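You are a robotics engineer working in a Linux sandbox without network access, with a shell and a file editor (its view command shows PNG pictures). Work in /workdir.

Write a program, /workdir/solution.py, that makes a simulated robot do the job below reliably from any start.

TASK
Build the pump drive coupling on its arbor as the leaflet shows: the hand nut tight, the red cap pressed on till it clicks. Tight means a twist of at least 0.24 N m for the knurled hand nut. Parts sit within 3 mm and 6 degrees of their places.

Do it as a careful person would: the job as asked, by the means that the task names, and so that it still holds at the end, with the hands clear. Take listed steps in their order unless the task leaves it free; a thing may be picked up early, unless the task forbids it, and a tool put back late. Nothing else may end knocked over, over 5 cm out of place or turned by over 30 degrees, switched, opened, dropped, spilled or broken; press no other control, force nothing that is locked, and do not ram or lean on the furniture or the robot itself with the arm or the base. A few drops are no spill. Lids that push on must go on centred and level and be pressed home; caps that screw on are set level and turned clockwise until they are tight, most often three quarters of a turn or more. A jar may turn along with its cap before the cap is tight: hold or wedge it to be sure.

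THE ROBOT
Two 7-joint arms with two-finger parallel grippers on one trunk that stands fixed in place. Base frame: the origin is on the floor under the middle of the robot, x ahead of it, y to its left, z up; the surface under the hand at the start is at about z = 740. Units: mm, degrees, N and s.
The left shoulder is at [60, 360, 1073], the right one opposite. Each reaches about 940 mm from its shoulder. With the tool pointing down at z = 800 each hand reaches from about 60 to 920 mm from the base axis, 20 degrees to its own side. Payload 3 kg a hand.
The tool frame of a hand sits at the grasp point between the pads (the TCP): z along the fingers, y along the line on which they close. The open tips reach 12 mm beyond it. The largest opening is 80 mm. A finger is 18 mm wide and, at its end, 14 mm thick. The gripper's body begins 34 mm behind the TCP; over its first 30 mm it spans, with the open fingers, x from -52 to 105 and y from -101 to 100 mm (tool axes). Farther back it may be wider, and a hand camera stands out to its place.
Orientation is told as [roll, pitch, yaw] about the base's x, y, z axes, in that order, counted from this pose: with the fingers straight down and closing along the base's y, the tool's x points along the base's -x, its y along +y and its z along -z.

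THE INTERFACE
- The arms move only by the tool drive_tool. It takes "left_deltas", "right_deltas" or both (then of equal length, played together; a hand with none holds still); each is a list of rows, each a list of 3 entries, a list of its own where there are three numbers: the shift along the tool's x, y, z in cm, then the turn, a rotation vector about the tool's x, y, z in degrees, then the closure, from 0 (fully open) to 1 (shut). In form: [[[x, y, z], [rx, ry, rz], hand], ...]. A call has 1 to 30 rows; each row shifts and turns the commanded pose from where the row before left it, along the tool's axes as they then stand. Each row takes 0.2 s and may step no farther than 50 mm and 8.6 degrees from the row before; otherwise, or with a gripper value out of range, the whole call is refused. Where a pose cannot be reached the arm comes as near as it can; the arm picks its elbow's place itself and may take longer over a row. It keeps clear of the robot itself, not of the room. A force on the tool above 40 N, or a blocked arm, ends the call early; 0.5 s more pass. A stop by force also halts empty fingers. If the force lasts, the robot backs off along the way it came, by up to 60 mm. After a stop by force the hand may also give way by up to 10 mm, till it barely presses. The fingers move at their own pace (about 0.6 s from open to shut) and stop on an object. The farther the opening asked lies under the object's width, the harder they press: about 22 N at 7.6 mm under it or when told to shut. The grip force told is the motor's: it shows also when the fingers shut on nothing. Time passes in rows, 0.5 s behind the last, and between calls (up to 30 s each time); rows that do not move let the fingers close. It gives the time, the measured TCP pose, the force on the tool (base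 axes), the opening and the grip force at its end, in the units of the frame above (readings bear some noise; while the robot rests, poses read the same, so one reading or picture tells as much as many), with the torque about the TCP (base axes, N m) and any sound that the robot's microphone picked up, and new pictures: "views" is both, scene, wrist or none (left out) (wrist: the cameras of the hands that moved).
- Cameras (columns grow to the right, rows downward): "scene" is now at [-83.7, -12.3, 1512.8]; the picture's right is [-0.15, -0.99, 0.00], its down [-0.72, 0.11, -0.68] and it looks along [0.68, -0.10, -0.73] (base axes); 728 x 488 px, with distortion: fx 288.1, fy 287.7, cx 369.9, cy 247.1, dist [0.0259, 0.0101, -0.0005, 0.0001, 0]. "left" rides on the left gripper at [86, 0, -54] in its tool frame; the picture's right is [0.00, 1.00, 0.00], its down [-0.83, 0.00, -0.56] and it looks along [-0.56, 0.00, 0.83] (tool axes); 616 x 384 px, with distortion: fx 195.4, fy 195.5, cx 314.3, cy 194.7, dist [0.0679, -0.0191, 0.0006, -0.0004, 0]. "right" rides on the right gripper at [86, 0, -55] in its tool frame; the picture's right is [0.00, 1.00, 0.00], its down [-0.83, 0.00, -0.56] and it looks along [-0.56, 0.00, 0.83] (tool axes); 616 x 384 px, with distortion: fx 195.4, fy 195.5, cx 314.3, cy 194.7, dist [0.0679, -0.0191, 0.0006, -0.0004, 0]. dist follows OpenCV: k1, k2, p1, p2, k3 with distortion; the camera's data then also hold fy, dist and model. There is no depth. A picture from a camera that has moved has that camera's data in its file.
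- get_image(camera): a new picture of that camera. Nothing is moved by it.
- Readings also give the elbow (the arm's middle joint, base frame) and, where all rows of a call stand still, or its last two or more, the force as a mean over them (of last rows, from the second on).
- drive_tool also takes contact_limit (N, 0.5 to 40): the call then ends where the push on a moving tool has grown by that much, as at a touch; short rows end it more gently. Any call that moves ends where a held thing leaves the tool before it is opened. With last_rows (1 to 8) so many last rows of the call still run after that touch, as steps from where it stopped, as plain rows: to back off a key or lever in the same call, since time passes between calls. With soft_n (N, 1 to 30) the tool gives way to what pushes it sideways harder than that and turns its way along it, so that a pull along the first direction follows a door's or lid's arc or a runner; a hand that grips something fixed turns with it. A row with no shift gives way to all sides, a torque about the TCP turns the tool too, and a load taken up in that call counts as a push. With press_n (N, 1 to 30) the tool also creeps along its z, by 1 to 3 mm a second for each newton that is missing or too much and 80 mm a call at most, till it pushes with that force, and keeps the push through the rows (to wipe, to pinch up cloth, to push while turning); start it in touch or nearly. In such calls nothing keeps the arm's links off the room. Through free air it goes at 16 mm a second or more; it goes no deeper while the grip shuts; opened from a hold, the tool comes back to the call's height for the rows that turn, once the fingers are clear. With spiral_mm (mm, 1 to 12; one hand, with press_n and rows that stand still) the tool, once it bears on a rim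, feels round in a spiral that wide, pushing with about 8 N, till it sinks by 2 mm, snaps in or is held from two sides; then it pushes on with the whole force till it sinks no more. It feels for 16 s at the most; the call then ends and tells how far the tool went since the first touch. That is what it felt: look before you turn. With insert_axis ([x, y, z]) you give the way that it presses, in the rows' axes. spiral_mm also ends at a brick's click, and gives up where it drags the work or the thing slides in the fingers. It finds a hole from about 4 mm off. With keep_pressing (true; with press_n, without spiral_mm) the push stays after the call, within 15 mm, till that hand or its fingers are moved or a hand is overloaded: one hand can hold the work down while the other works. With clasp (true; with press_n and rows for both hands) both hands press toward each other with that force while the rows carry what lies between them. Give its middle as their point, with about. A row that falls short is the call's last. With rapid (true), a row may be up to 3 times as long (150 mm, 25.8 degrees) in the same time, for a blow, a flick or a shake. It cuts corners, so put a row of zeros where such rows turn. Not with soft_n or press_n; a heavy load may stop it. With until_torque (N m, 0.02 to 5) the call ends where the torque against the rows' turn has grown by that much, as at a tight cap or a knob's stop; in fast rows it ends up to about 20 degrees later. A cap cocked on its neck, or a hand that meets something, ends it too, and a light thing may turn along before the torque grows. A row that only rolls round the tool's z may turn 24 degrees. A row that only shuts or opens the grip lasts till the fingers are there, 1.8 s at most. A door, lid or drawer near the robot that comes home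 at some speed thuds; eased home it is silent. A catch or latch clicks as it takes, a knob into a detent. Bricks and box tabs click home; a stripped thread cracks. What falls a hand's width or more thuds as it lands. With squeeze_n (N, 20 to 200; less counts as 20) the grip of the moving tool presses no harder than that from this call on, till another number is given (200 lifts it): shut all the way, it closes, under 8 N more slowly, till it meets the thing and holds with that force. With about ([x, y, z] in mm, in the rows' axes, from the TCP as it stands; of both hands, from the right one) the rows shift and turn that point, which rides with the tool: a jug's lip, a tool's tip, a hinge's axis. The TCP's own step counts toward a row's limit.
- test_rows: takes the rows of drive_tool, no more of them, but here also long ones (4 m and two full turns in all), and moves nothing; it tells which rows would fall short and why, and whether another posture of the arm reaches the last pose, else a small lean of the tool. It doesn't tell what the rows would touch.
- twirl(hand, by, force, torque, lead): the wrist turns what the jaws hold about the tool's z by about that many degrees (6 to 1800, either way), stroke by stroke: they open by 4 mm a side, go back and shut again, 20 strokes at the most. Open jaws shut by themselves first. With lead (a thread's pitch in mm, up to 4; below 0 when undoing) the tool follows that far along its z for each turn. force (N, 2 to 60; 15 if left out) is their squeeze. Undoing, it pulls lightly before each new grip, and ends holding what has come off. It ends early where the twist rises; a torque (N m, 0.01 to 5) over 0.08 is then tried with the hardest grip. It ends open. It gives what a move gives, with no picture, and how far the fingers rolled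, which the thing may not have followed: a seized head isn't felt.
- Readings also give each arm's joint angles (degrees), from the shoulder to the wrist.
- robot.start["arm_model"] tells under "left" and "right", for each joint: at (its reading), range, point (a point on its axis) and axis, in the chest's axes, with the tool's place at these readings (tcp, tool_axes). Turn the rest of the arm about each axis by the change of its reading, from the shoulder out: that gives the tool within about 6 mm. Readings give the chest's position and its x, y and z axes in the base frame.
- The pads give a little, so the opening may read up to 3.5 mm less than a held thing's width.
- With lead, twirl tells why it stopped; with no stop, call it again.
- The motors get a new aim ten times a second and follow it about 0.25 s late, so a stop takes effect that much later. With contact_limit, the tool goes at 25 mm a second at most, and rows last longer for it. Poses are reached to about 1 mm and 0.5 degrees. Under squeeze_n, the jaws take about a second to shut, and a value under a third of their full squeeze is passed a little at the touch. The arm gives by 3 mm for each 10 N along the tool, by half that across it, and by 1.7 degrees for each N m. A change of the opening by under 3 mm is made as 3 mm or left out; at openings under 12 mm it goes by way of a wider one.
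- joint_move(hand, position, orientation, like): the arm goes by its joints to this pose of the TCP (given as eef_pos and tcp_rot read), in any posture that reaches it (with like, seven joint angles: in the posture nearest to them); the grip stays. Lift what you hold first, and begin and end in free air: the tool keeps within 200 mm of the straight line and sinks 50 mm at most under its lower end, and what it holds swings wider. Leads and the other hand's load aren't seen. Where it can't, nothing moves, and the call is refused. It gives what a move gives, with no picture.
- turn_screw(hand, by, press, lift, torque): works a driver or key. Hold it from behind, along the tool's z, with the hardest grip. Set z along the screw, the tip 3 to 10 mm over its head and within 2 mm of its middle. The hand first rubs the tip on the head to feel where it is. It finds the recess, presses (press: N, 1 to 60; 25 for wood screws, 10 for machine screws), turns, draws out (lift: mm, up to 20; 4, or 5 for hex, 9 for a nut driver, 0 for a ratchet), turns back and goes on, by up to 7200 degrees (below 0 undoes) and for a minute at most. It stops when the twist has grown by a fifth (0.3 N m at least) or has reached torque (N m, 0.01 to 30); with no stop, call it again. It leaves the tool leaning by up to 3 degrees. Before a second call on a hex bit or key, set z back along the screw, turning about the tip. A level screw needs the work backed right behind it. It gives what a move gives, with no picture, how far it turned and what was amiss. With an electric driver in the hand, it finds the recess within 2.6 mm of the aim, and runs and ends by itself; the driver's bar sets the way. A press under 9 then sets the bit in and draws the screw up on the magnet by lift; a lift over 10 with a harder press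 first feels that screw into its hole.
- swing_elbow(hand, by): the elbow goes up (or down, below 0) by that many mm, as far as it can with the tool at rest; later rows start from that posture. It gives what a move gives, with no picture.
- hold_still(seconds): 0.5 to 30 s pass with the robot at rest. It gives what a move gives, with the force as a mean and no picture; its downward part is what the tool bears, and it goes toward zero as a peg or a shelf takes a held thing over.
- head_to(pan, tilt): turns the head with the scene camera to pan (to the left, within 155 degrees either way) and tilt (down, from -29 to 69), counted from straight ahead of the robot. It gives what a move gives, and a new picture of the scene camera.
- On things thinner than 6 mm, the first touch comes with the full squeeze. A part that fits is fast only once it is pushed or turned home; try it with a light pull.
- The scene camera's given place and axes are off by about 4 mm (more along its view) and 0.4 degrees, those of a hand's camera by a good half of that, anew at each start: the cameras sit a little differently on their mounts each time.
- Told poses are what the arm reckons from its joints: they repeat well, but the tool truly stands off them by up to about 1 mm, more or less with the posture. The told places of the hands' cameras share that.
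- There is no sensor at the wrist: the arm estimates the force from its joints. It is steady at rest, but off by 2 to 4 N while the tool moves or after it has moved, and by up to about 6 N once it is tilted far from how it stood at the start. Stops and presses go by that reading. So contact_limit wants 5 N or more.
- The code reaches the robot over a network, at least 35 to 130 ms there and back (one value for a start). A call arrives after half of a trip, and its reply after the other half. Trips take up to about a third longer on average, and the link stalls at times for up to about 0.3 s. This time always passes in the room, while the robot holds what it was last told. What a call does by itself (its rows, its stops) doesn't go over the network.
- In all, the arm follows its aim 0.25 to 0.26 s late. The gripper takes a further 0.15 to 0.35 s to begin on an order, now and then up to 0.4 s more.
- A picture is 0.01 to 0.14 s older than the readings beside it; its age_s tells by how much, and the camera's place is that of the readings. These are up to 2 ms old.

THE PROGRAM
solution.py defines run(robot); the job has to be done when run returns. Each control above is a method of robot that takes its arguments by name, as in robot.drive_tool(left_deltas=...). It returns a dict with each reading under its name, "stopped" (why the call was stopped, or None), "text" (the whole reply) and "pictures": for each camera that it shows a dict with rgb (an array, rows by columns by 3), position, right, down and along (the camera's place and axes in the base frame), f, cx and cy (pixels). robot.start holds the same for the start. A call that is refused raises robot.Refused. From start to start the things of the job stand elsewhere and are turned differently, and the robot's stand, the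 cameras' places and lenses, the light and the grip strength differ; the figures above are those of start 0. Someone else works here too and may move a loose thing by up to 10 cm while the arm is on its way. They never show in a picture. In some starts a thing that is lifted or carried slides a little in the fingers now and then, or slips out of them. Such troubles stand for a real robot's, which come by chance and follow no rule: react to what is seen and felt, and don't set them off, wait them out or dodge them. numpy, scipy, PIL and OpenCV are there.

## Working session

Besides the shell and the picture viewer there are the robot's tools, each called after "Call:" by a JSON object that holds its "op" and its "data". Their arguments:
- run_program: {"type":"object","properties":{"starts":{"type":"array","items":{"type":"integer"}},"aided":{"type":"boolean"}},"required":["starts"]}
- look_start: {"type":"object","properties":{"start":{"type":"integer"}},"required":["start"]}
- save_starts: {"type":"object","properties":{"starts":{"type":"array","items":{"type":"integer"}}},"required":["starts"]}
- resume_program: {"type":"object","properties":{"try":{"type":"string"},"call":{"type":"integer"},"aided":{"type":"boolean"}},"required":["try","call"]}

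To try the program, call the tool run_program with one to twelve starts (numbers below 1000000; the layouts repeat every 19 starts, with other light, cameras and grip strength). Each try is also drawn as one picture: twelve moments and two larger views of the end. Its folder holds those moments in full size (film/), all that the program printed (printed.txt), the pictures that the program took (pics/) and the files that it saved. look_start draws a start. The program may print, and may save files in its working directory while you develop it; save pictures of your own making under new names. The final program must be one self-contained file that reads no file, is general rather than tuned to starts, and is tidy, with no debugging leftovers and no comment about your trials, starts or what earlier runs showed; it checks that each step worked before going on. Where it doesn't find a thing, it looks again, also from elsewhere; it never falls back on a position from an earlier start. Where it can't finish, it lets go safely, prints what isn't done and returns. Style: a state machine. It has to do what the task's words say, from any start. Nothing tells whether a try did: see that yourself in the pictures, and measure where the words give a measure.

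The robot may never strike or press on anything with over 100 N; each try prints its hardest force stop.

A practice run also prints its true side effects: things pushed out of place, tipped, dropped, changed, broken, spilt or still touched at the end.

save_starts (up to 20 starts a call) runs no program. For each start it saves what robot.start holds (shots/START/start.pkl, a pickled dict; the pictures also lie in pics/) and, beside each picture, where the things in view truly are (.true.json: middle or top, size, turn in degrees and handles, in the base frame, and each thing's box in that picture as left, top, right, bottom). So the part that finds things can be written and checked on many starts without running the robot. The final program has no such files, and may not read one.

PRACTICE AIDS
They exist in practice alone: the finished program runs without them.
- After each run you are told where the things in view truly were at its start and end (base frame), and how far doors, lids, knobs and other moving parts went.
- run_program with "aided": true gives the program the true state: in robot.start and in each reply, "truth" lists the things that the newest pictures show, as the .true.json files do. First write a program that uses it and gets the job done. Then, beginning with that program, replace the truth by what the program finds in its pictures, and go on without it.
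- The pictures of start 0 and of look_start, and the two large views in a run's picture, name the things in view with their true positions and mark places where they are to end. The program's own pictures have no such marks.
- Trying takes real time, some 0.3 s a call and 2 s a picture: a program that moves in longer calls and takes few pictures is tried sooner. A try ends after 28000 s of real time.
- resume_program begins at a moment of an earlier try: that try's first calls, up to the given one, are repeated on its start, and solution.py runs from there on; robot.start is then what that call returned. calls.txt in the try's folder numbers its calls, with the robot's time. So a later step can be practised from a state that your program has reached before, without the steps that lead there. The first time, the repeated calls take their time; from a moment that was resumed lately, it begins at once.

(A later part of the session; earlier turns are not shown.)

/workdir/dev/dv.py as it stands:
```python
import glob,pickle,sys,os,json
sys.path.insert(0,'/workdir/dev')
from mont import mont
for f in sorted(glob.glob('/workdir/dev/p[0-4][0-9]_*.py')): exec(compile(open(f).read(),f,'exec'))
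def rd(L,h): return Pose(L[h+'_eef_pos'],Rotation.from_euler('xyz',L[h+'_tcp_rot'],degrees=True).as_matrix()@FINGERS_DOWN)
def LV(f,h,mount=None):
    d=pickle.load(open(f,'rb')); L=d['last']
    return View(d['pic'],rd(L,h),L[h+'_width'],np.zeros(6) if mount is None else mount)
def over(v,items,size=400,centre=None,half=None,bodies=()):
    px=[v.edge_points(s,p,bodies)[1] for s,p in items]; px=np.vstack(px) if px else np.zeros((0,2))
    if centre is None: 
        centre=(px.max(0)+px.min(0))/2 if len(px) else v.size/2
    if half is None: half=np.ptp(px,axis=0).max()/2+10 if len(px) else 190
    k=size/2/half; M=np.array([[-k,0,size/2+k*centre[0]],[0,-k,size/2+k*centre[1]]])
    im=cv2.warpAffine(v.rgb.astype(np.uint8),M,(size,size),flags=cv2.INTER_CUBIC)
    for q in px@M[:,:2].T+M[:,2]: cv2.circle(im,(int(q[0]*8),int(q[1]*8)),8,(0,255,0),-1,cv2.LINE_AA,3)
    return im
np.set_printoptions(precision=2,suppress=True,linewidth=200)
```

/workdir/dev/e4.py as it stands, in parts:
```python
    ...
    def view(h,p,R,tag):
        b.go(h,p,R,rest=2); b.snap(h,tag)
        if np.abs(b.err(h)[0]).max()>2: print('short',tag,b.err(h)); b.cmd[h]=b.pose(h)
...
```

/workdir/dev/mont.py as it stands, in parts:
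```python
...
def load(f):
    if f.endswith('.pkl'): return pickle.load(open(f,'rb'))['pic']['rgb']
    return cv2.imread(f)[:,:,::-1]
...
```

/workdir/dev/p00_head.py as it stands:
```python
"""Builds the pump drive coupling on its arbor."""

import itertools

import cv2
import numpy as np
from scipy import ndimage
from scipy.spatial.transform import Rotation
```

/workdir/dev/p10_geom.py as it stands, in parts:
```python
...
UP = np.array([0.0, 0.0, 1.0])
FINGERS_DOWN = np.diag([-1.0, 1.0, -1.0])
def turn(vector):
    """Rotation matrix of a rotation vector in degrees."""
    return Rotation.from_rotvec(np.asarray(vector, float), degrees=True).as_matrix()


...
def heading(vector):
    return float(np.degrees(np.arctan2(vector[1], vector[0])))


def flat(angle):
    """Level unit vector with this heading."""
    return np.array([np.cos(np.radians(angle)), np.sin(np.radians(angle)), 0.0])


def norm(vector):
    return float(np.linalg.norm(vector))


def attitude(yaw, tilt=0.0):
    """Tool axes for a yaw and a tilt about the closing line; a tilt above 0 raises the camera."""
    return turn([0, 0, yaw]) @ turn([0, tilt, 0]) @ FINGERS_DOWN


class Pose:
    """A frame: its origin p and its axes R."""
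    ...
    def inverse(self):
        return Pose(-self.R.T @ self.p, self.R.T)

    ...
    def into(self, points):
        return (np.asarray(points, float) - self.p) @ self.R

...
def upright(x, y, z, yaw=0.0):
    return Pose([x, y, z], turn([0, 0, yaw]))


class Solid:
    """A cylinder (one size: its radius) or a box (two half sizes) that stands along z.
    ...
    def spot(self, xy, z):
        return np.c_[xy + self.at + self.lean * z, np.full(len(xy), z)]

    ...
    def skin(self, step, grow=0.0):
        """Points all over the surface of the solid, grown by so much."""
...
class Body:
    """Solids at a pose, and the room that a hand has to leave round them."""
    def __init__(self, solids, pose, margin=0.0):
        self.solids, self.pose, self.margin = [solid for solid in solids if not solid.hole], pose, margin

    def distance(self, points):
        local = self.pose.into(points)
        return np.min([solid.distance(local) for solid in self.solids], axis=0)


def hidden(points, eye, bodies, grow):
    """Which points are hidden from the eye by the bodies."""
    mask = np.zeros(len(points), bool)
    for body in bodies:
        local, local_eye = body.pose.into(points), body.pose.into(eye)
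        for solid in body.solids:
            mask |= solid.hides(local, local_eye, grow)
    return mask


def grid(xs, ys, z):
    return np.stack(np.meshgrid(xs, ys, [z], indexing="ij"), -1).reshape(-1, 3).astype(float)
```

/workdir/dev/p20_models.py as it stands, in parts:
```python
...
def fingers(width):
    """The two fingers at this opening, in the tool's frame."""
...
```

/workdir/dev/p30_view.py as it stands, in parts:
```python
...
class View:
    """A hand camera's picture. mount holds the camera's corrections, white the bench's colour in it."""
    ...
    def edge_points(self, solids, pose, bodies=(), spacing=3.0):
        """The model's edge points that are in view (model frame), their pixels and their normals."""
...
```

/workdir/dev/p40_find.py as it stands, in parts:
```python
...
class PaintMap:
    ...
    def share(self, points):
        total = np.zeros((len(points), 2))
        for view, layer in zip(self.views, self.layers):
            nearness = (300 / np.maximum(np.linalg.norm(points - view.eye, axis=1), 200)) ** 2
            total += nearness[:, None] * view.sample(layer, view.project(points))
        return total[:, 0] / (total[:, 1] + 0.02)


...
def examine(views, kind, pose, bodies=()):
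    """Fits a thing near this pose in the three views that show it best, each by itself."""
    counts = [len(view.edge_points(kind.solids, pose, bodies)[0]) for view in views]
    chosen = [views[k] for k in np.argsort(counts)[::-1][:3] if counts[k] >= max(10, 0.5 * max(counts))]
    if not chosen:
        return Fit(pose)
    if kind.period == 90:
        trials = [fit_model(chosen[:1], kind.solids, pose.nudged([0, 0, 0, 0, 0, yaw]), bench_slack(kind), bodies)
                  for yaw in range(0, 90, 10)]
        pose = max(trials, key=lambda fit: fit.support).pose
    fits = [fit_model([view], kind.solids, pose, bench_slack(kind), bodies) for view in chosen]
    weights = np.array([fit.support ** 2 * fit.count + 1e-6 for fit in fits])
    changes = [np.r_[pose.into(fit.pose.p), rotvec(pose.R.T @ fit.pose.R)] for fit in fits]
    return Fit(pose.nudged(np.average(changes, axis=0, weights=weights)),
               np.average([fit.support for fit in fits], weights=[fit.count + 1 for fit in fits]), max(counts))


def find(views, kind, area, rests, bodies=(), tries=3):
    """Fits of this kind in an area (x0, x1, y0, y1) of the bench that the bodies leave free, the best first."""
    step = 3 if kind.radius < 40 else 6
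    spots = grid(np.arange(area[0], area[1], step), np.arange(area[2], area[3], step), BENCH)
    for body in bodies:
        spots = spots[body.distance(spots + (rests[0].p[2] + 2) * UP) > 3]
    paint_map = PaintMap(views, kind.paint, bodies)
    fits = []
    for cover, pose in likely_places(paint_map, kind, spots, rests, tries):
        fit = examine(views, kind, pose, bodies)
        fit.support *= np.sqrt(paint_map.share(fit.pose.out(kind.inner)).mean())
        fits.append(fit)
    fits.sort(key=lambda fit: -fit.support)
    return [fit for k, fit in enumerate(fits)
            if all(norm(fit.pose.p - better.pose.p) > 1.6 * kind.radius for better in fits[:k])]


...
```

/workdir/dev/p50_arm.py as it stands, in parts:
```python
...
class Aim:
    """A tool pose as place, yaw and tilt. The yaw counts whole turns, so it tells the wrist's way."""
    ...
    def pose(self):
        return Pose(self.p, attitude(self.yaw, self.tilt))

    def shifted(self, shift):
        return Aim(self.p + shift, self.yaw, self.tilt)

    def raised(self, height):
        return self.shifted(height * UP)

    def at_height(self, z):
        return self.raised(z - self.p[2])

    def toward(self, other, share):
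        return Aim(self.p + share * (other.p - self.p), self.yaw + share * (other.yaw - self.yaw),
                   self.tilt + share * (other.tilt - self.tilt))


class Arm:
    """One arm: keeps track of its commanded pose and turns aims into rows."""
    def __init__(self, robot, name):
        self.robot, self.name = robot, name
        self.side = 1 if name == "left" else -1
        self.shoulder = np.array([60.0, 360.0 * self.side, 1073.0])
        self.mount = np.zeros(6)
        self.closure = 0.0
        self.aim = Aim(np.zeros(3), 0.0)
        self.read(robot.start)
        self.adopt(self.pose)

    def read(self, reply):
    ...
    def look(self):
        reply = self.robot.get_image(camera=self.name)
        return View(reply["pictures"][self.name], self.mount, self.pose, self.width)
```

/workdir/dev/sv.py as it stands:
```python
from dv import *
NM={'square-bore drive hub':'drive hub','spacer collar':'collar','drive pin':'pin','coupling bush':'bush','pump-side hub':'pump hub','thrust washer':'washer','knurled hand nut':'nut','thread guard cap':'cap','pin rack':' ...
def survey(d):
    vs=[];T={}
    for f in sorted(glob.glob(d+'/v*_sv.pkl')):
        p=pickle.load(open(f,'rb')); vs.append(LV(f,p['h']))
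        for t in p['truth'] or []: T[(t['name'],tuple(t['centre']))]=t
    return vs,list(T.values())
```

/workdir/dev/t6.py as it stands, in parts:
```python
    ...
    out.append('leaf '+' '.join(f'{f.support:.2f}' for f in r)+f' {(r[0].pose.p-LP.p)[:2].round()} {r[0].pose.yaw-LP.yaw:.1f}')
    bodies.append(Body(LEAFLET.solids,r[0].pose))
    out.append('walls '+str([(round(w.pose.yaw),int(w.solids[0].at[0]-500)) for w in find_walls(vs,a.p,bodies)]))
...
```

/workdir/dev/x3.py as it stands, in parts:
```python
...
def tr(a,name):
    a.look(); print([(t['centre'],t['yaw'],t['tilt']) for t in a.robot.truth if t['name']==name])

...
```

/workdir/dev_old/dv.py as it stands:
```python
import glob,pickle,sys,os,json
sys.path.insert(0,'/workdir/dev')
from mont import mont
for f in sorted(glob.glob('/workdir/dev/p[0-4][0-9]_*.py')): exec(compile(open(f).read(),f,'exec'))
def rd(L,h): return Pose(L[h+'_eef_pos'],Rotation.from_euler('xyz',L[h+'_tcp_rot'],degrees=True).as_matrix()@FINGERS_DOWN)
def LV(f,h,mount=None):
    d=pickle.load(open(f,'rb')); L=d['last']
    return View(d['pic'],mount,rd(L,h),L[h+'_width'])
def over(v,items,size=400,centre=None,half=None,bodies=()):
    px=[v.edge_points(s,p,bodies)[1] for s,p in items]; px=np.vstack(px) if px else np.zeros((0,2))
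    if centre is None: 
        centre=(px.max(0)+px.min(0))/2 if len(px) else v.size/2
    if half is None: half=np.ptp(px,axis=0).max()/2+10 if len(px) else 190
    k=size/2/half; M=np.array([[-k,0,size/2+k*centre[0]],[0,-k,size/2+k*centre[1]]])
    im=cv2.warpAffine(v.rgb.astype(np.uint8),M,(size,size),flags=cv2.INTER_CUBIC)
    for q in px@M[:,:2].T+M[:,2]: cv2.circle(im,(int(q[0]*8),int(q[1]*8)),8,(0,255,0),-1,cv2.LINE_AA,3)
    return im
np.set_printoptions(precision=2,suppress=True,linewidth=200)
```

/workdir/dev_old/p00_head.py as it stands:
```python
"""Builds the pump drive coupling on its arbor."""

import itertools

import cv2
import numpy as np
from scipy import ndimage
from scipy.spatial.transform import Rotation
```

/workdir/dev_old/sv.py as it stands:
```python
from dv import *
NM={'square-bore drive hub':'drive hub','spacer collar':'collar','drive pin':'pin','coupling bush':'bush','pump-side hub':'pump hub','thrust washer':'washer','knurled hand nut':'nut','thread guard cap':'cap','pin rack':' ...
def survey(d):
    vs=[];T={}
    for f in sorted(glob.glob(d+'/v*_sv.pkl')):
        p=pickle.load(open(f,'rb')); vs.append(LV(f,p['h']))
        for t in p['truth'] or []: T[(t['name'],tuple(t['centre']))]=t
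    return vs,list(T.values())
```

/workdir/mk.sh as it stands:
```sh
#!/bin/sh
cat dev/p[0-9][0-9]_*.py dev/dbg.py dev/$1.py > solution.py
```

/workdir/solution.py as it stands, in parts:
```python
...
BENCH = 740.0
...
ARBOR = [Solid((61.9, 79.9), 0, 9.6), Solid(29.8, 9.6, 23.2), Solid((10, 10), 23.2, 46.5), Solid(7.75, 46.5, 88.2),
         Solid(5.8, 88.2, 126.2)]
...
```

```bash
cd /workdir && cat dev/t7.py dev/mont.py; cat dev/x3.py dev/x3b.py dev/xlib.py | head -250; ls runs | tail -30
```

```text
from sv import *
dirs={int(d.split('start')[1]):d for d in glob.glob('../runs/01[23]_start*')}
KS={k.name:k for k in ORDER}; KS.update(rack=RACK,stand=STAND)
rows=[]
for s in map(int,sys.argv[1:]):
    vs,T=survey(dirs[s]); tr=lambda n:[t for t in T if NM.get(t['name'])==n]
    A=np.array(tr('rack')[0]['centre'])-[90,255,10]
    L=tr('leaflet')[0]; LP=upright(*L['centre'][:2],BENCH,L['yaw']+90)*Pose([-96.5,0,0])
    bodies=[Body(ARBOR.solids,Pose(A)),Body(LEAFLET.solids,LP)]+[Body(KS[n].solids,upright(*t['centre'][:2],t['foot_top_z'][0],t['yaw']+90)) for t in T for n in [NM.get(t['name'])] if n in KS and n!='pin']
    P=np.array([t['centre'][:2] for t in tr('pin')])
    r=find(vs,PIN,(300,1000,A[1]-520,A[1]+520),turned(0,1,1),bodies,10)
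    items=[(f.pose,f'F{f.support:.2f}') for f in r if np.linalg.norm(P-f.pose.p[:2],axis=1).min()>8][:2]
    items+=[(upright(*p,BENCH),'M') for p in P if not any(norm(p-f.pose.p[:2])<8 and f.support>.55 for f in r)]
    for pose,tag in items:
        c=[len(v.edge_points(PIN.solids,pose,bodies)[0]) for v in vs]
        print(s,tag,(pose.p-A).round(),c)
        ims=[over(vs[k],[(PIN.solids,pose)],160,vs[k].project(pose.raised(22).p),32,bodies) for k in np.argsort(c)[::-1][:4]]
        im=np.hstack(ims); cv2.putText(im,f'{s} {tag}',(2,14),0,.5,(255,255,0)); rows.append(im)
mont(rows,2,'../pics/m.png')
import sys,pickle,numpy as np,cv2
def load(f):
    if f.endswith('.pkl'): return pickle.load(open(f,'rb'))['pic']['rgb']
    return cv2.imread(f)[:,:,::-1]
def mont(ims,cols,out):
    h=max(i.shape[0] for i in ims); w=max(i.shape[1] for i in ims)
    rows=(len(ims)+cols-1)//cols
    M=np.zeros((rows*h,cols*w,3),np.uint8)
    for k,i in enumerate(ims): M[k//cols*h:k//cols*h+i.shape[0],k%cols*w:k%cols*w+i.shape[1]]=i
    cv2.imwrite(out,M[:,:,::-1])
def calibrate(a,ax,ay):
    vs=[]
    a.move(Aim([ax,ay,950],0))
    for yaw,tilt in [(0,0),(90,0),(180,0),(170,45)]:
        a.move(Aim([ax,ay,905],-a.side*yaw,tilt),rest=2); vs.append(a.look())
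    f=fit_model(vs,ARBOR,upright(ax,ay,BENCH),[10,10,.7,0,0,3],reaches=(9,7,5,3,2,1.5,1.5),mount_slack=[3,3,3,.3,.3,.3])
    a.mount=f.mount; a.fix=f.pose; print('cal',f.pose.p,f.pose.yaw,f.support,f.mount)
    a.move(Aim([ax,ay,950],-a.side*90))
def low(tilt): return 12*np.cos(np.radians(tilt))+9*abs(np.sin(np.radians(tilt)))
def pick(a,t,yaw,tilt,tip,dia,off=0,**k):
    kind=NM[t['name']]; S=SHAPES[kind]; a.robot.tag='pick'+kind.replace(' ','')
    P=upright(*t['centre'][:2],t['foot_top_z'][0],t['yaw'])
    def grasp(P): return Aim(P.p+UP*(tip+low(tilt))+flat(yaw)*2*tilt/45,yaw,tilt)
    a.closure=0
    g=grasp(P); a.move(a.aim.at_height(930),g.at_height(930),g.raised(60),rest=2); v=[a.look()]
    sl=[5,5,.3,0,0,5*('hub' in kind)]
    f=fit_model(v,S,P,sl); 
    a.closure=1-(dia+20)/80
    a.move(grasp(f.pose).raised(25),rest=2); v.append(a.look())
    f=fit_model(v,S,f.pose,sl); print(kind,f.pose.p-P.p,f.pose.yaw,f.support)
    g=grasp(f.pose).shifted(off*flat(yaw)); a.move(g,step=10,contact_limit=8)
    a.open_to(0,**k)
    held=a.pose.inverse()*f.pose
    a.move(g.raised(20),step=10,rest=2); show(a,'lift')
    f2=fit_model([a.look()],S,a.pose*held,[2,2,1,2,2,3*('hub' in kind)],reaches=(3,2,1.5,1.5))
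    d=(a.pose*held).inverse()*f2.pose; print('inhand',upright(0,0,0,yaw).into(f2.pose.p-(a.pose*held).p),upright(0,0,0,yaw).into(rotvec(f2.pose.R@(a.pose*held).R.T)),f2.support)
    a.robot.tag='put'+kind.replace(' ','')
    return upright(*g.p,yaw).inverse()*f.pose
def target(a,rel,xy,z,yaw,tilt):
    return Aim(np.r_[xy[:2],z]-turn([0,0,yaw])@rel.p,yaw,tilt)
def tr(a,name):
    a.look(); print([(t['centre'],t['yaw'],t['tilt']) for t in a.robot.truth if t['name']==name])

def spiral(a,rel,n=10,mm=3,rows=5,**k):
    t0=a.reply['time_s']
    a.drive(a.still(rows),press_n=n,spiral_mm=mm,insert_axis=(a.command.R.T@-UP).tolist(),**k); a.adopt(a.pose); show(a,'spiral'); print('z',round(a.pose.p[2]+rel.p[2]-BENCH,1),'dt',a.reply['time_s']-t0)
def run(robot):
    robot=Spy(robot)
    r=robot.hold_still(seconds=0.5); robot.start=r
    L,R=Arm(robot,'left'),Arm(robot,'right')
    a=R; a.closure=1-52/80
    p=np.array([635,-115.7,852.]); a.aim.yaw=90+wrap(a.aim.yaw-90)
    def ny(): a.look(); return [t['yaw'] for t in robot.truth if t['name'] in('knurled hand nut','thrust washer')]
    def stroke(lim,shut,deg=60,per=3,sg=1):
        a.closure=1-52/80
        a.move(Aim(p,110+sg*10),Aim(p,110),rest=1)
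        if shut: a.open_to(0,rest=1)
        b=a.torque[2]
        r=a.drive([[[0,0,0],[0,0,per*sg],a.closure]]*int(deg/per),until_torque=lim); a.adopt(a.pose)
        out=(lim,shut,per,bool(r['stopped']),round(110-a.aim.yaw,1),b,a.torque[2])
        a.open_to(52); print('S',out,ny())
    for lim in (.06,.1,.15): stroke(lim,0)
    for lim in (.15,.2,.25,.3,.3,.35,.35,.4,.4,.45,.5,.6): stroke(lim,1)
    for lim in (.3,.35,.4,.45,.5): stroke(lim,1,120,8)
    for lim in (.1,.15,.2,.25,.3,.35,.4): stroke(lim,1,12,1,-1)
def run(robot):
    robot=Spy(robot)
    r=robot.hold_still(seconds=0.5); robot.start=r
    L,R=Arm(robot,'left'),Arm(robot,'right')
    a=R; a.closure=1-52/80
    p=np.array([635,-115.7,852.]); a.aim.yaw=90+wrap(a.aim.yaw-90)
    def ny(): a.look(); return [t['yaw'] for t in robot.truth if t['name'] in('knurled hand nut','thrust washer')]
    def stroke(lim,shut,deg=60,per=3,sg=1):
        a.closure=1-52/80
        a.move(Aim(p,110+sg*10),Aim(p,110),rest=1)
        if shut: a.open_to(0,rest=1)
        b=a.torque[2]
        r=a.drive([[[0,0,0],[0,0,per*sg],a.closure]]*int(deg/per),until_torque=lim); a.adopt(a.pose)
        out=(lim,shut,per,bool(r['stopped']),round(110-a.aim.yaw,1),b,a.torque[2])
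        a.open_to(52); print('S',out,ny())
    for lim in (.06,.1,.15): stroke(lim,0)
    for lim in (.15,.2,.25,.3,.3,.35,.35,.4,.4,.45,.5,.6): stroke(lim,1)
    for lim in (.3,.35,.4,.45,.5): stroke(lim,1,120,8)
    for lim in (.1,.15,.2,.25,.3,.35,.4): stroke(lim,1,12,1,-1)
def calibrate(a,ax,ay):
    vs=[]
    a.move(Aim([ax,ay,950],0))
    for yaw,tilt in [(0,0),(90,0),(180,0),(170,45)]:
        a.move(Aim([ax,ay,905],-a.side*yaw,tilt),rest=2); vs.append(a.look())
    f=fit_model(vs,ARBOR,upright(ax,ay,BENCH),[10,10,.7,0,0,3],reaches=(9,7,5,3,2,1.5,1.5),mount_slack=[3,3,3,.3,.3,.3])
    a.mount=f.mount; a.fix=f.pose; print('cal',f.pose.p,f.pose.yaw,f.support,f.mount)
    a.move(Aim([ax,ay,950],-a.side*90))
def low(tilt): return 12*np.cos(np.radians(tilt))+9*abs(np.sin(np.radians(tilt)))
def pick(a,t,yaw,tilt,tip,dia,off=0,**k):
    kind=NM[t['name']]; S=SHAPES[kind]; a.robot.tag='pick'+kind.replace(' ','')
    P=upright(*t['centre'][:2],t['foot_top_z'][0],t['yaw'])
    def grasp(P): return Aim(P.p+UP*(tip+low(tilt))+flat(yaw)*2*tilt/45,yaw,tilt)
    a.closure=0
    g=grasp(P); a.move(a.aim.at_height(930),g.at_height(930),g.raised(60),rest=2); v=[a.look()]
    sl=[5,5,.3,0,0,5*('hub' in kind)]
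    f=fit_model(v,S,P,sl); 
    a.closure=1-(dia+20)/80
    a.move(grasp(f.pose).raised(25),rest=2); v.append(a.look())
    f=fit_model(v,S,f.pose,sl); print(kind,f.pose.p-P.p,f.pose.yaw,f.support)
    g=grasp(f.pose).shifted(off*flat(yaw)); a.move(g,step=10,contact_limit=8)
    a.open_to(0,**k)
    held=a.pose.inverse()*f.pose
    a.move(g.raised(20),step=10,rest=2); show(a,'lift')
    f2=fit_model([a.look()],S,a.pose*held,[2,2,1,2,2,3*('hub' in kind)],reaches=(3,2,1.5,1.5))
    d=(a.pose*held).inverse()*f2.pose; print('inhand',upright(0,0,0,yaw).into(f2.pose.p-(a.pose*held).p),upright(0,0,0,yaw).into(rotvec(f2.pose.R@(a.pose*held).R.T)),f2.support)
    a.robot.tag='put'+kind.replace(' ','')
    return upright(*g.p,yaw).inverse()*f.pose
def target(a,rel,xy,z,yaw,tilt):
    return Aim(np.r_[xy[:2],z]-turn([0,0,yaw])@rel.p,yaw,tilt)
def tr(a,name):
    a.look(); print([(t['centre'],t['yaw'],t['tilt']) for t in a.robot.truth if t['name']==name])

def spiral(a,rel,n=10,mm=3,rows=5,**k):
    t0=a.reply['time_s']
    a.drive(a.still(rows),press_n=n,spiral_mm=mm,insert_axis=(a.command.R.T@-UP).tolist(),**k); a.adopt(a.pose); show(a,'spiral'); print('z',round(a.pose.p[2]+rel.p[2]-BENCH,1),'dt',a.reply['time_s']-t0)
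005_start12
005_start13
005_start15
005_start4
006_start0
007_start0
008_start0
009_start0
010_start0
011_start0
012_start19
012_start20
012_start21
012_start22
012_start23
012_start24
012_start25
012_start26
012_start27
012_start28
013_start29
013_start30
013_start31
013_start32
013_start33
013_start34
013_start35
013_start36
013_start37
014_start0
```

View /workdir/start0/pics/000_scene.png

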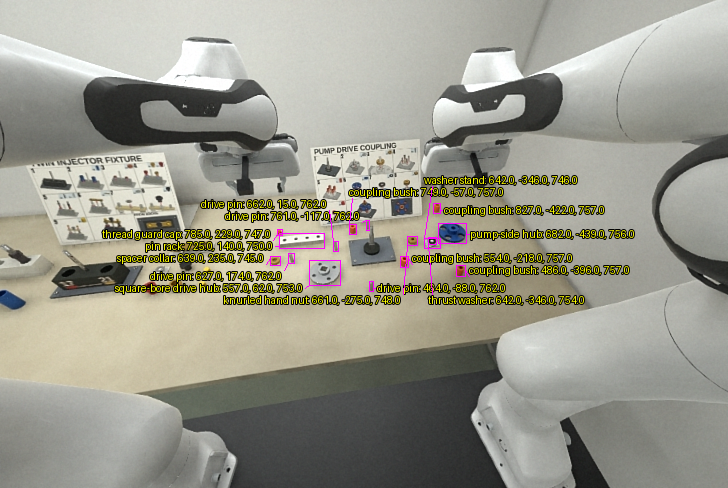

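```bash
cd /workdir && python3 - <<'E'
import re
s=open('dev/p10_geom.py').read()
s=s.replace('''        self.solids, self.pose, self.margin = [solid for solid in solids if not solid.hole], pose, margin

    def distance(self, points):
        local = self.pose.into(points)
        return np.min([solid.distance(local) for solid in self.solids], axis=0)

''','''        self.solids, self.pose, self.margin = [solid for solid in solids if not solid.hole], pose, margin
        corners = np.vstack([solid.spot(np.array([-solid.half, solid.half]), z)
                             for solid in self.solids for z in (solid.z0, solid.z1)])
        self.low, self.high = corners.min(0), corners.max(0)

    def distance(self, points):
        local = self.pose.into(points)
        return np.min([solid.distance(local) for solid in self.solids], axis=0)


def clearance(points, bodies, plenty=20.0):
    """The least room between the points and the bodies' margins, up to plenty."""
    room = plenty
    for body in bodies:
        local, reach = body.pose.into(points), max(room, 0) + body.margin
        near = ((local > body.low - reach) & (local < body.high + reach)).all(1)
        if near.any():
            room = min(room, body.distance(points[near]).min() - body.margin)
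    return room

''')
open('dev/p10_geom.py','w').write(s)
s=open('dev/p40_find.py').read()
s=s.replace('''    counts = [len(view.edge_points(kind.solids, pose, bodies)[0]) for view in views]
''','''    counts = [len(np.unique(view.edge_points(kind.solids, pose, bodies)[1] // 4, axis=0)) for view in views]
''').replace("max(10, 0.5 * max(counts))","max(7, 0.5 * max(counts))")
s=s.replace("nearness = (300 / np.maximum(np.linalg.norm(points - view.eye, axis=1), 200)) ** 2","nearness = (300 / np.maximum(np.linalg.norm(points - view.eye, axis=1), 300)) ** 2")
s=s.replace("spots = spots[body.distance(spots + (rests[0].p[2] + 2) * UP) > 3]","spots = spots[body.distance(spots + (rests[0].p[2] + 2) * UP) > 3 + body.margin]")
open('dev/p40_find.py','w').write(s)
s=open('dev/t6.py').read()
s=s.replace("bodies.append(Body(LEAFLET.solids,r[0].pose))","bodies.append(Body(LEAFLET.solids,r[0].pose,14))")
open('dev/t6.py','w').write(s)
E
cd dev && (python3 t6.py 0 10 > /tmp/a.txt & python3 t6.py 10 19 > /tmp/b.txt; wait; cat /tmp/a.txt /tmp/b.txt | sed 's/.*| washer/washer/')
python3 - <<'E'
import sys; sys.path.insert(0,'/workdir/dev')
from sv import *
dirs=sorted(glob.glob('../runs/01[23]_start*'),key=lambda d:int(d.split('start')[1]))
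out={}
for d in dirs:
    T={}
    for f in sorted(glob.glob(d+'/v*_sv.pkl')):
        for t in pickle.load(open(f,'rb'))['truth'] or []: T[(t['name'],tuple(t['centre']))]=t
    out[int(d.split('start')[1])%19]=list(T.values())
pickle.dump(out,open('layouts.pkl','wb'))
print(out[0][0]); print({(t['name'],t['foot_top_z'][0]) for T in out.values() for t in T if t['name'] in NM})
E
```

```text
washer 0.87+2 | stand 0.27+9 y-84 | pin 0.85+2 0.75+2 0.72+3 0.71+2 0.38- 0.33- 0.08- 0.06- 0.04- 0.03- 11.0
washer 0.81+1 | stand 0.46+1 y-4 | pin 0.85+3 0.80+3 0.56+0 0.49+7 0.44+2 0.37- 0.11- 0.05- 0.04- 0.03- 10.9
washer 0.84+3 | stand 0.34+5 y89 | pin 0.90+3 0.86+3 0.86+2 0.85+2 0.25- 0.11- 0.08- 0.06- 0.06- 0.01- 10.4
washer 0.86+3 | stand 0.40+1 y0 | pin 0.92+1 0.75+5 0.66+4 0.58+4 0.33- 0.17- 0.16- 0.15- 0.14- 0.14- 10.0
washer 0.76+1 0.18- | stand 0.45+1 y0 | pin 0.92+1 0.90+0 0.90+0 0.76+0 0.19- 0.17- 0.04- 0.03- 0.02- 9.8
washer 0.90+1 | stand 0.36+3 y-90 | pin 0.90+4 0.89+1 0.87+2 0.77+1 0.27- 0.26- 0.24- 0.04- 0.03- 0.02- 10.7
washer 0.85+2 | stand 0.33+8 y-16 | pin 0.93+3 0.89+2 0.80+1 0.75+2 0.14- 0.07- 0.05- 0.05- 0.04- 10.9
washer 0.92+2 0.20- | stand 0.49+2 y-2 | pin 0.94+1 0.92+2 0.90+2 0.71+2 0.58- 0.38- 0.20- 0.19- 0.04- 0.00- 11.2
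washer 0.89+2 0.17- | stand 0.39+3 y-1 | pin 0.86+2 0.85+1 0.65+2 0.63+0 0.49- 0.45- 0.39- 0.06- 0.04- 0.03- 10.9
washer 0.80+2 0.14- | stand 0.41+2 y0 | pin 0.77+0 0.77+0 0.70+1 0.67+2 0.28- 0.26- 0.07- 0.07- 0.06- 0.06- 10.8
washer 0.81+3 | stand 0.30+2 y89 | pin 0.90+1 0.83+3 0.82+2 0.77+3 0.22- 0.21- 0.15- 0.12- 0.05- 0.05- 10.9
washer 0.87+0 | stand 0.34+1 y-1 | pin 0.90+1 0.83+0 0.82+2 0.70+1 0.08- 0.06- 0.05- 0.04- 0.04- 0.03- 10.9
washer 0.89+5 0.21- | stand 0.42+6 y1 | pin 0.93+1 0.86+0 0.83+3 0.61+5 0.34- 0.19- 0.15- 0.09- 0.08- 0.05- 10.8
washer 0.88+4 0.17- | stand 0.35+3 y89 | pin 0.70+3 0.70+1 0.68+0 0.65+3 0.31- 0.20- 0.16- 0.16- 0.13- 10.1
washer 0.80+3 | stand 0.31+5 y-2 | pin 0.89+5 0.69+4 0.57+4 0.53+4 0.20- 0.14- 0.03- 0.02- 0.01- 0.01- 9.5
washer 0.84+4 | stand 0.33+0 y-82 | pin 0.81+1 0.70+2 0.66+1 0.51+5 0.27- 0.26- 0.08- 0.04- 0.04- 0.03- 10.5
washer 0.79+0 0.09- | stand 0.47+1 y-0 | pin 0.88+0 0.83+1 0.66+1 0.60+3 0.28- 0.26- 0.20- 0.18- 0.15- 10.9
washer 0.76+2 | stand 0.40+3 y-5 | pin 0.92+3 0.85+3 0.79+2 0.75+1 0.15- 0.08- 0.06- 0.05- 0.04- 0.02- 11.2
washer 0.76+2 | stand 0.44+1 y0 | pin 0.92+1 0.84+3 0.77+1 0.60+1 0.51- 0.49- 0.49- 0.48- 0.45- 0.15- 11.0
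{'name': 'drive pin', 'centre': [761.0, -117.0, 762.0], 'size': [12.0, 12.0, 44.0], 'yaw': -132.0, 'tilt': 0, 'foot_top_z': [740.0, 784.0]}
{('washer stand', 740.0), ('spacer collar', 740.0), ('thrust washer', 752.0), ('coupling leaflet', 740.0), ('coupling bush', 740.0), ('knurled hand nut', 740.0), ('pin rack', 740.0), ('drive pin', 740.0), ('thread guard cap', 740.0), ('square-bore drive hub', 740.0), ('pump-side hub', 740.0)}
```

```bash
cd /workdir && cat > dev/p60_plan.py <<'E'
# ---------------------------------------------------------------- planning

TRAVEL = 930.0
HAND = np.vstack([solid.skin(7) for solid in (
    Solid((23, 102), -60, -34), Solid((27, 102), -80, -60), Solid((32, 102), -105, -80),
    Solid((13.5, 14), -88, -48, (-38.5, 0)), Solid((15, 22), -75, -34, (90, 0)),
    Solid((25, 8), -80, -68, (55, 0)))] + [Solid(55, -280, -105).skin(20)])
WRIST = Solid(58, -130, 130).skin(25)
EYE = np.array([86.0, 0.0, -54.0])
TILT_COSTS = {0: 0, 15: 3, 30: 5, 45: 7, 52: 12}


class Thing(Body):
    """Something that was found on the bench or put on the arbor."""

    def __init__(self, kind, pose, support=1.0, margin=2.0):
        super().__init__(kind.solids, pose, margin)
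        self.kind, self.support = kind, support

    @property
    def middle(self):
        return self.pose.out(self.kind.height / 2 * UP)


def finger_depth(tilt):
    """How far the fingers reach below the TCP."""
    return 12 * np.cos(np.radians(tilt)) + 9 * abs(np.sin(np.radians(tilt)))


@functools.lru_cache(maxsize=None)
def finger_points(widths):
    return np.vstack([solid.skin(5) for width in widths for solid in fingers(width)])


def room_at(arm, aim, widths, bodies):
    """The room that the hand and wrist have at this aim, with the fingers at these openings."""
    pose, wrist = aim.pose, arm.wrist(aim)
    points = np.vstack([pose.out(HAND), wrist.out(WRIST)])
    return min(points[:, 2].min() - BENCH - 4,
               clearance(np.vstack([points, pose.out(finger_points(widths))]), bodies))


def room_above(arm, aim, widths, bodies):
    """The least room on the straight way down to this aim."""
    room = room_at(arm, aim, widths, bodies)
    for rise in (25, 55, 90, 130):
        if room > 0 and aim.p[2] + rise < TRAVEL + 20:
            room = min(room, room_at(arm, aim.raised(rise), widths, bodies))
    return room


def crowding(room):
    return np.inf if room <= 0 else 30 / (room + 1.5) - 30 / 21.5


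def route(arm, start, end, bodies):
    """Aims that lead from start to end past the tall bodies; where needed, the hand draws back to turn."""
    def gates(aim):
        inward = np.r_[420, 200 * arm.side, aim.p[2]] - aim.p
        return [(0, aim)] + [(pull, aim.shifted(min(pull, norm(way)) * way / (norm(way) + 1e-6)))
                             for pull in (70, 150, 280) for way in (inward, inward * [1, 0, 0])]

    def leg_is_clear(a, b):
        count = int(max(norm(b.p - a.p) / 30, abs(b.yaw - a.yaw) / 15, abs(b.tilt - a.tilt) / 15)) + 1
        steps = [a.toward(b, k / count) for k in range(1, count)]
        return all(arm.strain(aim) < np.inf and room_at(arm, aim, (80,), bodies) > 0 for aim in steps)

    firsts = [(pull, gate) for pull, gate in gates(start) if leg_is_clear(start, gate)]
    lasts = [(pull, gate) for pull, gate in gates(end) if leg_is_clear(end, gate)]
    for (early, first), (late, last) in sorted(itertools.product(firsts, lasts), key=lambda two: two[0][0] + two[1][0]):
        if leg_is_clear(first, last):
            return [first] * (early > 0) + [last] * (late > 0) + [end]
    return None


class Grasp:
    """A way to take a part: the arm, the hand's yaw and tilt, and how wide the jaws open."""

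    def __init__(self, arm, part, yaw, tilt, opening):
        self.arm, self.part, self.yaw, self.tilt, self.opening = arm, part, yaw, tilt, opening

    @property
    def aim(self):
        kind, pose, lean = self.part.kind, self.part.pose, np.radians(self.tilt)
        behind = max(0.0, 12 * np.sin(lean) - 9 * np.cos(lean))
        return Aim(pose.p + (kind.tip + finger_depth(self.tilt)) * UP + behind * flat(self.yaw), self.yaw, self.tilt)

    @property
    def held(self):
        """The part's pose in the tool's frame."""
        return self.aim.pose.inverse() * self.part.pose

    def room(self, bodies):
        return room_above(self.arm, self.aim, (self.part.kind.grip, self.opening), bodies)


def grasps(arms, part, bodies):
    """The grasps of a part that are in reach and have room, each with its cost."""
    for tilt, tilt_cost in TILT_COSTS.items():
        for arm, yaw in itertools.product(arms, range(-270, 271, 15)):
            for spare, spare_cost in ((22, 0), (10, 3)):
                grasp = Grasp(arm, part, yaw, tilt, part.kind.grip + spare)
                cost = tilt_cost + spare_cost + max(arm.strain(grasp.aim), arm.strain(grasp.aim.at_height(TRAVEL)))
                if cost < np.inf:
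                    yield cost, grasp


class Put:
    """A way to set a held part on a place: the hand's yaw, and how far above the place it lets go."""

    def __init__(self, place, yaw, drop=0.0):
        self.place, self.yaw, self.drop = place, yaw, drop

    def aim(self, held, rise=0.0):
        """The aim at which the part stands upright, so far above its place."""
        tilt = np.degrees(np.arctan2(held.R[0, 2], -held.R[2, 2]))
        return Aim(self.place.p + rise * UP - attitude(self.yaw, tilt) @ held.p, self.yaw, tilt)


def best_put(arm, kind, held, places, bodies):
    """The cheapest way to set a held part on one of the places, and its cost."""
    options = []
    for place in places:
        level = Put(place, 0.0).aim(held).pose * held
        first = (place.yaw - level.yaw) % kind.period if kind.period else 0
        for yaw in np.arange(first - 270, 271, kind.period or 10):
            put = Put(place, yaw)
            hover = put.aim(held, kind.entry - kind.seat + 8).pose
            unseen = hidden((hover * held).out(kind.inner), hover.out(EYE), bodies, 2.0).mean()
            options.append((arm.strain(put.aim(held)) + 6 * unseen, put))
    best = np.inf, None
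    for cost, put in sorted(options, key=lambda option: option[0]):
        if cost >= best[0]:
            break
        for drop in np.unique(np.round(kind.fall * np.array([0, 0.5, 0.75, 1]))):
            total = cost + 0.25 * drop
            if total < best[0]:
                total += crowding(room_above(arm, put.aim(held, drop), (kind.grip + 10,), bodies))
            if total < best[0]:
                best = total, Put(put.place, put.yaw, drop)
    return best


def ranked_grasps(arms, part, places, bodies):
    """Yields the grasps that can also set the part on one of the places, the cheapest first."""
    queue = [(cost, k, 0, grasp) for k, (cost, grasp) in enumerate(grasps(arms, part, bodies))]
    heapq.heapify(queue)
    puts = {}
    while queue:
        cost, k, checks, grasp = heapq.heappop(queue)
        if checks == 0:
            cost += crowding(grasp.room(bodies))
        elif checks == 1:
            key = grasp.arm, grasp.tilt, grasp.yaw % part.kind.period if part.kind.period else 0
            if key not in puts:
                puts[key] = best_put(grasp.arm, part.kind, grasp.held, places, bodies)[0]
            cost += puts[key]
        else:
            yield cost, grasp
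            continue
        if cost < np.inf:
            heapq.heappush(queue, (cost, k, checks + 1, grasp))


E
python3 - <<'E'
s=open('/workdir/dev/p00_head.py').read()
s=s.replace("import itertools\n","import functools\nimport heapq\nimport itertools\n").replace("from scipy import ndimage\n","")
open('/workdir/dev/p00_head.py','w').write(s)
s=open('/workdir/dev/p50_arm.py').read()
s=s.replace('''        self.mount = np.zeros(6)
''','''        self.mount, self.white = np.zeros(6), None
''')
s=s.replace('''        return View(reply["pictures"][self.name], self.mount, self.pose, self.width)
''','''        view = View(reply["pictures"][self.name], self.pose, self.width, self.mount, self.white)
        self.white = view.white
        return view

    def wrist(self, aim):
        """The frame of the wrist's bend at this aim, with z along its axis."""
        axis = aim.pose.R[:, 2]
        inward = (self.shoulder - aim.p) * [1, 1, 0]
        inward -= axis * (inward @ axis)
        inward /= norm(inward)
        return Pose(aim.p - 207 * axis + 88 * inward, np.c_[axis, inward, np.cross(axis, inward)])

    def strain(self, aim):
        """How awkward an aim is for this arm: endless where it is out of reach."""
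        stretch = norm(self.wrist(aim).p - self.shoulder)
        roll = abs(aim.yaw - heading(aim.p - self.shoulder) + 45 * self.side)
        if not 220 < stretch < 710 or roll > 155:
            return np.inf
        return (roll / 100) ** 4 + max(0.0, stretch - 640) / 12 + max(0.0, 100 - self.side * aim.p[1]) / 150
''')
open('/workdir/dev/p50_arm.py','w').write(s)
s=open('/workdir/dev/dv.py').read()
s=s.replace("p[0-4][0-9]_","p[0-9][0-9]_")
open('/workdir/dev/dv.py','w').write(s)
E
cat > dev/t8.py <<'E'
from sv import *
import time
LAY=pickle.load(open('layouts.pkl','rb'))
KS={k.name:k for k in ORDER}; KS.update(rack=RACK,stand=STAND)
class R: start=pickle.load(open(glob.glob('../shots/*/start.pkl')[0],'rb'))
arms=[Arm(R,'left'),Arm(R,'right')]
for n in range(int(sys.argv[1]),int(sys.argv[2])):
    T=LAY[n]; tr=lambda n:[t for t in T if NM.get(t['name'])==n]; t0=time.time()
    A=np.array(tr('rack')[0]['centre'])-[90,255,10]
    L=tr('leaflet')[0]; LP=upright(*L['centre'][:2],BENCH,L['yaw']+90)*Pose([-96.5,0,0])
    wall=lambda b,d: Body([Solid((500,2000),-100,1500,(500+d,0))],upright(*A[:2],BENCH,b),12)
    tall=[Thing(LEAFLET,LP,margin=12),wall(0,395),wall(-90,625)]
    things=[Thing(KS[k],upright(*t['centre'][:2],t['foot_top_z'][0],t['yaw']+90)) for t in T for k in [NM.get(t['name'])] if k in KS]
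    stack=[Thing(ARBOR,Pose(A),margin=1)]; out=[]; used=[]
    for kind in ORDER:
        if kind in (PIN,BUSH):
            if len(used)==4: used=[]
            places=[Pose(A+[*h,kind.seat]) for k,h in enumerate(HOLES)]; places=[p for p in places if all(norm(p.p-u.p)>5 for u in used)]
        else: places=[Pose(A+kind.seat*UP)]
        best=(np.inf,None)
        for part in [t for t in things if t.kind is kind]:
            B=tall+stack+[t for t in things if t is not part]
            b=next(ranked_grasps(arms,part,places,B),(np.inf,None))
            if b[0]<best[0]: best=b
            if best[0]<8: break
        if best[1] is None:
            out.append(f'{kind.name} NONE'); part=[t for t in things if t.kind is kind][0]; things.remove(part); pl=places[0]
        else:
            g=best[1]; things.remove(g.part); B=tall+stack+things
            c,p=best_put(g.arm,kind,g.held,places,B); pl=p.place
            r=route(g.arm,g.aim.at_height(TRAVEL),p.aim(g.held).at_height(TRAVEL),tall)
            out.append(f"{kind.name[:4]} {g.arm.name[0]}{g.tilt}"+(f" y{g.yaw} d{p.drop:.0f} c{best[0]:.0f}/{c:.0f} r{g.room(B):.0f}" if best[0]>12 or n==0 else '')+('' if r and len(r)==1 else f' ROUTE{r and len(r)}'))
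        if kind in (PIN,BUSH): used.append(pl)
        stack.append(Thing(kind,pl if kind is not NUT else pl.raised(-10.5),margin=1))
    print(n,' | '.join(out),round(time.time()-t0),flush=True)
E
cd dev && (python3 t8.py 0 10 > /tmp/a.txt 2>&1 & python3 t8.py 10 19 > /tmp/b.txt 2>&1; wait; cat /tmp/a.txt /tmp/b.txt)
```

```text
Still running in the background as job /tmp/bash_jobs.1000/d01d2e9e8089 (pid 2875).
```

```bash
cat /tmp/a.txt /tmp/b.txt; ps aux | grep t8 | head
```

```text
0 driv r45 y150 d0 c14/5 r20 | coll l0 y-75 d34 c17/17 r18 | pin r15 y120 d0 c7/3 r20 | pin r15 y75 d0 c7/4 r20 | pin l15 y-60 d0 c8/5 r20 | pin r30 y150 d0 c11/4 r11 | bush r15 y60 d0 c6/3 r20 | bush r15 y45 d0 c5/2 r20 | bush r0 y-15 d6 c10/6 r16 | bush r0 y45 d6 c14/9 r11 | pump r0 y45 d4 c4/4 r20 | wash r0 y0 d8 c8/5 r5 | nut r0 y60 d0 c0/0 r20 | cap l0 y0 d0 c7/5 r20 129
1 driv l45 y-90 d0 c13/6 r20 | coll l0 y-15 d34 c15/14 r20 | pin l15 | pin l15 | pin l0 | pin l15 | bush r15 | bush l15 | bush r0 | bush l30 ROUTE2 | pump r0 | wash r0 | nut r0 | cap l0 122
2 driv l45 y-195 d0 c18/7 r15 | coll l0 y-105 d34 c15/14 r18 | pin l15 | pin l30 y-150 d2 c13/8 r18 | pin r15 y120 d0 c15/4 r8 | pin r15 y180 d0 c14/5 r20 | bush r15 | bush r0 | bush r0 | bush r0 | pump r0 | wash r0 | nut r0 | cap l0 129
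3 driv r45 y120 d0 c14/6 r20 | coll l45 y-60 d0 c16/8 r10 | pin l15 | pin r15 | pin r15 y135 d0 c13/6 r20 | pin l0 y-45 d0 c13/13 r20 | bush r15 | bush r0 | bush r0 | bush r0 | pump r0 | wash r0 | nut r0 | cap l0 159
10 driv r45 y120 d0 c13/5 r20 | coll l0 y-135 d34 c16/16 r17 | pin r15 | pin r15 | pin l15 | pin r15 | bush r15 | bush r0 | bush r0 | bush r0 | pump r0 | wash r0 | nut r0 | cap l0 142
11 driv l45 y-105 d0 c13/6 r19 | coll l0 y-45 d34 c14/14 r20 | pin l15 | pin l15 | pin r15 | pin r0 y165 d0 c14/10 r8 | bush r0 | bush r15 | bush r0 | bush r0 | pump r0 | wash r0 | nut r0 | cap r0 126
12 driv r45 y105 d0 c14/6 r20 | coll l0 y-90 d34 c19/14 r20 | pin l15 | pin r15 | pin l15 | pin l0 | bush r15 | bush r0 | bush l30 | bush NONE | pump r0 | wash r0 | nut r0 | cap l0 110
13 driv r45 y120 d0 c14/6 r20 | coll l0 y-45 d34 c17/17 r20 | pin l15 | pin r15 | pin l0 y0 d0 c14/14 r20 | pin NONE | bush r15 | bush r0 | bush r15 | bush r30 y150 d8 c13/6 r20 | pump r0 | wash r0 | nut NONE | cap l30 y-180 d0 c21/4 r3 126
agent     2904  0.0  0.0   4320  2632 ?        S    00:31   0:00 grep t8
```

```bash
pkill -f t8.py; cd /workdir && python3 - <<'E'
s=open('dev/p10_geom.py').read()
s=s.replace('''    return turn([0, 0, yaw]) @ turn([0, tilt, 0]) @ FINGERS_DOWN
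''','''    (x, y, _), (c, s, _) = flat(yaw), flat(tilt)
    return np.array([[-x * c, -y, -x * s], [-y * c, x, -y * s], [s, 0.0, -c]])
''')
s=s.replace('''        self.low, self.high = corners.min(0), corners.max(0)
''','''        self.middle, self.half = (corners.max(0) + corners.min(0)) / 2, np.ptp(corners, axis=0) / 2
''')
s=s.replace('''    room = plenty
    for body in bodies:
        local, reach = body.pose.into(points), max(room, 0) + body.margin
        near = ((local > body.low - reach) & (local < body.high + reach)).all(1)
        if near.any():
            room = min(room, body.distance(points[near]).min() - body.margin)
    return room
''','''    room, (x, y, z) = plenty, points.T.copy()
    for body in bodies:
        middle, half = body.pose.out(body.middle), np.abs(body.pose.R) @ body.half + room + body.margin
        near = (np.abs(z - middle[2]) < half[2]) & (np.abs(x - middle[0]) < half[0]) & (np.abs(y - middle[1]) < half[1])
        if near.any():
            room = min(room, body.distance(points[near]).min() - body.margin)
        if room <= 0:
            break
    return room
''')
open('dev/p10_geom.py','w').write(s)
s=open('dev/p60_plan.py').read()
s=s.replace('''
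    @property
    def middle(self):
        return self.pose.out(self.kind.height / 2 * UP)
''','')
s=s.replace('''        if checks == 0:
            cost += crowding(grasp.room(bodies))
        elif checks == 1:
''','''        if checks == 1:
            cost += crowding(grasp.room(bodies))
        elif checks == 0:
''')
open('dev/p60_plan.py','w').write(s)
s=open('dev/p50_arm.py').read()
s=s.replace('''        return Pose(aim.p - 207 * axis + 88 * inward, np.c_[axis, inward, np.cross(axis, inward)])''','''        across = np.roll(axis, -1) * np.roll(inward, 1) - np.roll(axis, 1) * np.roll(inward, -1)
        return Pose(aim.p - 207 * axis + 88 * inward, np.array([axis, inward, across]).T)''')
open('dev/p50_arm.py','w').write(s)
E
cd dev; export OMP_NUM_THREADS=1; timeout 500 python3 -m cProfile -s cumtime t8.py 0 1 | head -45 | cut -c1-150; python3 -c "
from dv import *
print(len(HAND),len(WRIST),len(finger_points((20,40))))"
```

```text
0 driv r45 y150 d0 c14/5 r20 | coll l0 y-75 d34 c17/17 r18 | pin r15 y120 d0 c7/3 r20 | pin r15 y75 d0 c7/4 r20 | pin l15 y-60 d0 c8/5 r20 | pin r30 y
         29023512 function calls (28691851 primitive calls) in 61.459 seconds

   Ordered by: cumulative time

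   ncalls  tottime  percall  cumtime  percall filename:lineno(function)
    387/1    0.005    0.000   61.460   61.460 {built-in method builtins.exec}
        1    0.004    0.004   61.460   61.460 t8.py:1(<module>)
      175    0.224    0.001   56.062    0.320 p60_plan.py:116(best_put)
      104    0.000    0.000   54.434    0.523 {built-in method builtins.next}
       42    0.011    0.000   54.433    1.296 p60_plan.py:140(ranked_grasps)
    33697    0.263    0.000   31.197    0.001 p60_plan.py:31(room_at)
    17908    0.080    0.000   31.117    0.002 p60_plan.py:39(room_above)
    33697    8.597    0.000   24.400    0.001 p10_geom.py:185(clearance)
    13577    0.633    0.000   21.784    0.002 p10_geom.py:198(hidden)
   379724    9.981    0.000   19.802    0.000 p10_geom.py:106(hides)
    41727    0.192    0.000   13.650    0.000 p10_geom.py:180(distance)
   168943    7.719    0.000   12.532    0.000 p10_geom.py:95(distance)
    79195    1.261    0.000    7.427    0.000 p50_arm.py:109(wrist)
   928391    7.328    0.000    7.328    0.000 p10_geom.py:89(across)
   381140    3.401    0.000    4.756    0.000 _index_tricks_impl.py:344(__getitem__)
    45498    0.174    0.000    4.658    0.000 p50_arm.py:118(strain)
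633560/316780    2.912    0.000    4.283    0.000 numeric.py:1219(roll)
     4717    0.047    0.000    3.656    0.001 p60_plan.py:93(grasps)
   563073    2.851    0.000    2.954    0.000 p10_geom.py:52(out)
  1555136    2.818    0.000    2.818    0.000 {method 'reduce' of 'numpy.ufunc' objects}
   172024    0.562    0.000    2.239    0.000 p10_geom.py:33(attitude)
   126969    0.121    0.000    1.857    0.000 p50_arm.py:9(pose)
   557653    1.696    0.000    1.798    0.000 p10_geom.py:55(into)
   731862    0.295    0.000    1.660    0.000 {method 'sum' of 'numpy.ndarray' objects}
   375669    1.445    0.000    1.645    0.000 p10_geom.py:24(flat)
       56    0.004    0.000    1.586    0.028 __init__.py:1(<module>)
   731862    0.176    0.000    1.365    0.000 _methods.py:49(_sum)
    45055    0.399    0.000    1.141    0.000 p60_plan.py:110(aim)
  2712132    1.072    0.000    1.072    0.000 {built-in method numpy.array}
   420750    0.188    0.000    0.840    0.000 {method 'any' of 'numpy.ndarray' objects}
   316780    0.502    0.000    0.802    0.000 numeric.py:1420(normalize_axis_tuple)
   125283    0.143    0.000    0.755    0.000 p10_geom.py:29(norm)
      332    0.001    0.000    0.696    0.002 p60_plan.py:89(room)
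   211348    0.104    0.000    0.674    0.000 {method 'min' of 'numpy.ndarray' objects}
    473/1    0.003    0.000    0.656    0.656 <frozen importlib._bootstrap>:1349(_find_and_load)
    472/1    0.002    0.000    0.656    0.656 <frozen importlib._bootstrap>:1304(_find_and_load_unlocked)
    451/1    0.002    0.000    0.656    0.656 <frozen importlib._bootstrap>:911(_load_unlocked)
    366/1    0.001    0.000    0.656    0.656 <frozen importlib._bootstrap_external>:1017(exec_module)
   1112/3    0.005    0.000    0.656    0.219 <frozen importlib._bootstrap>:480(_call_with_frames_removed)
3400 232 1376
```

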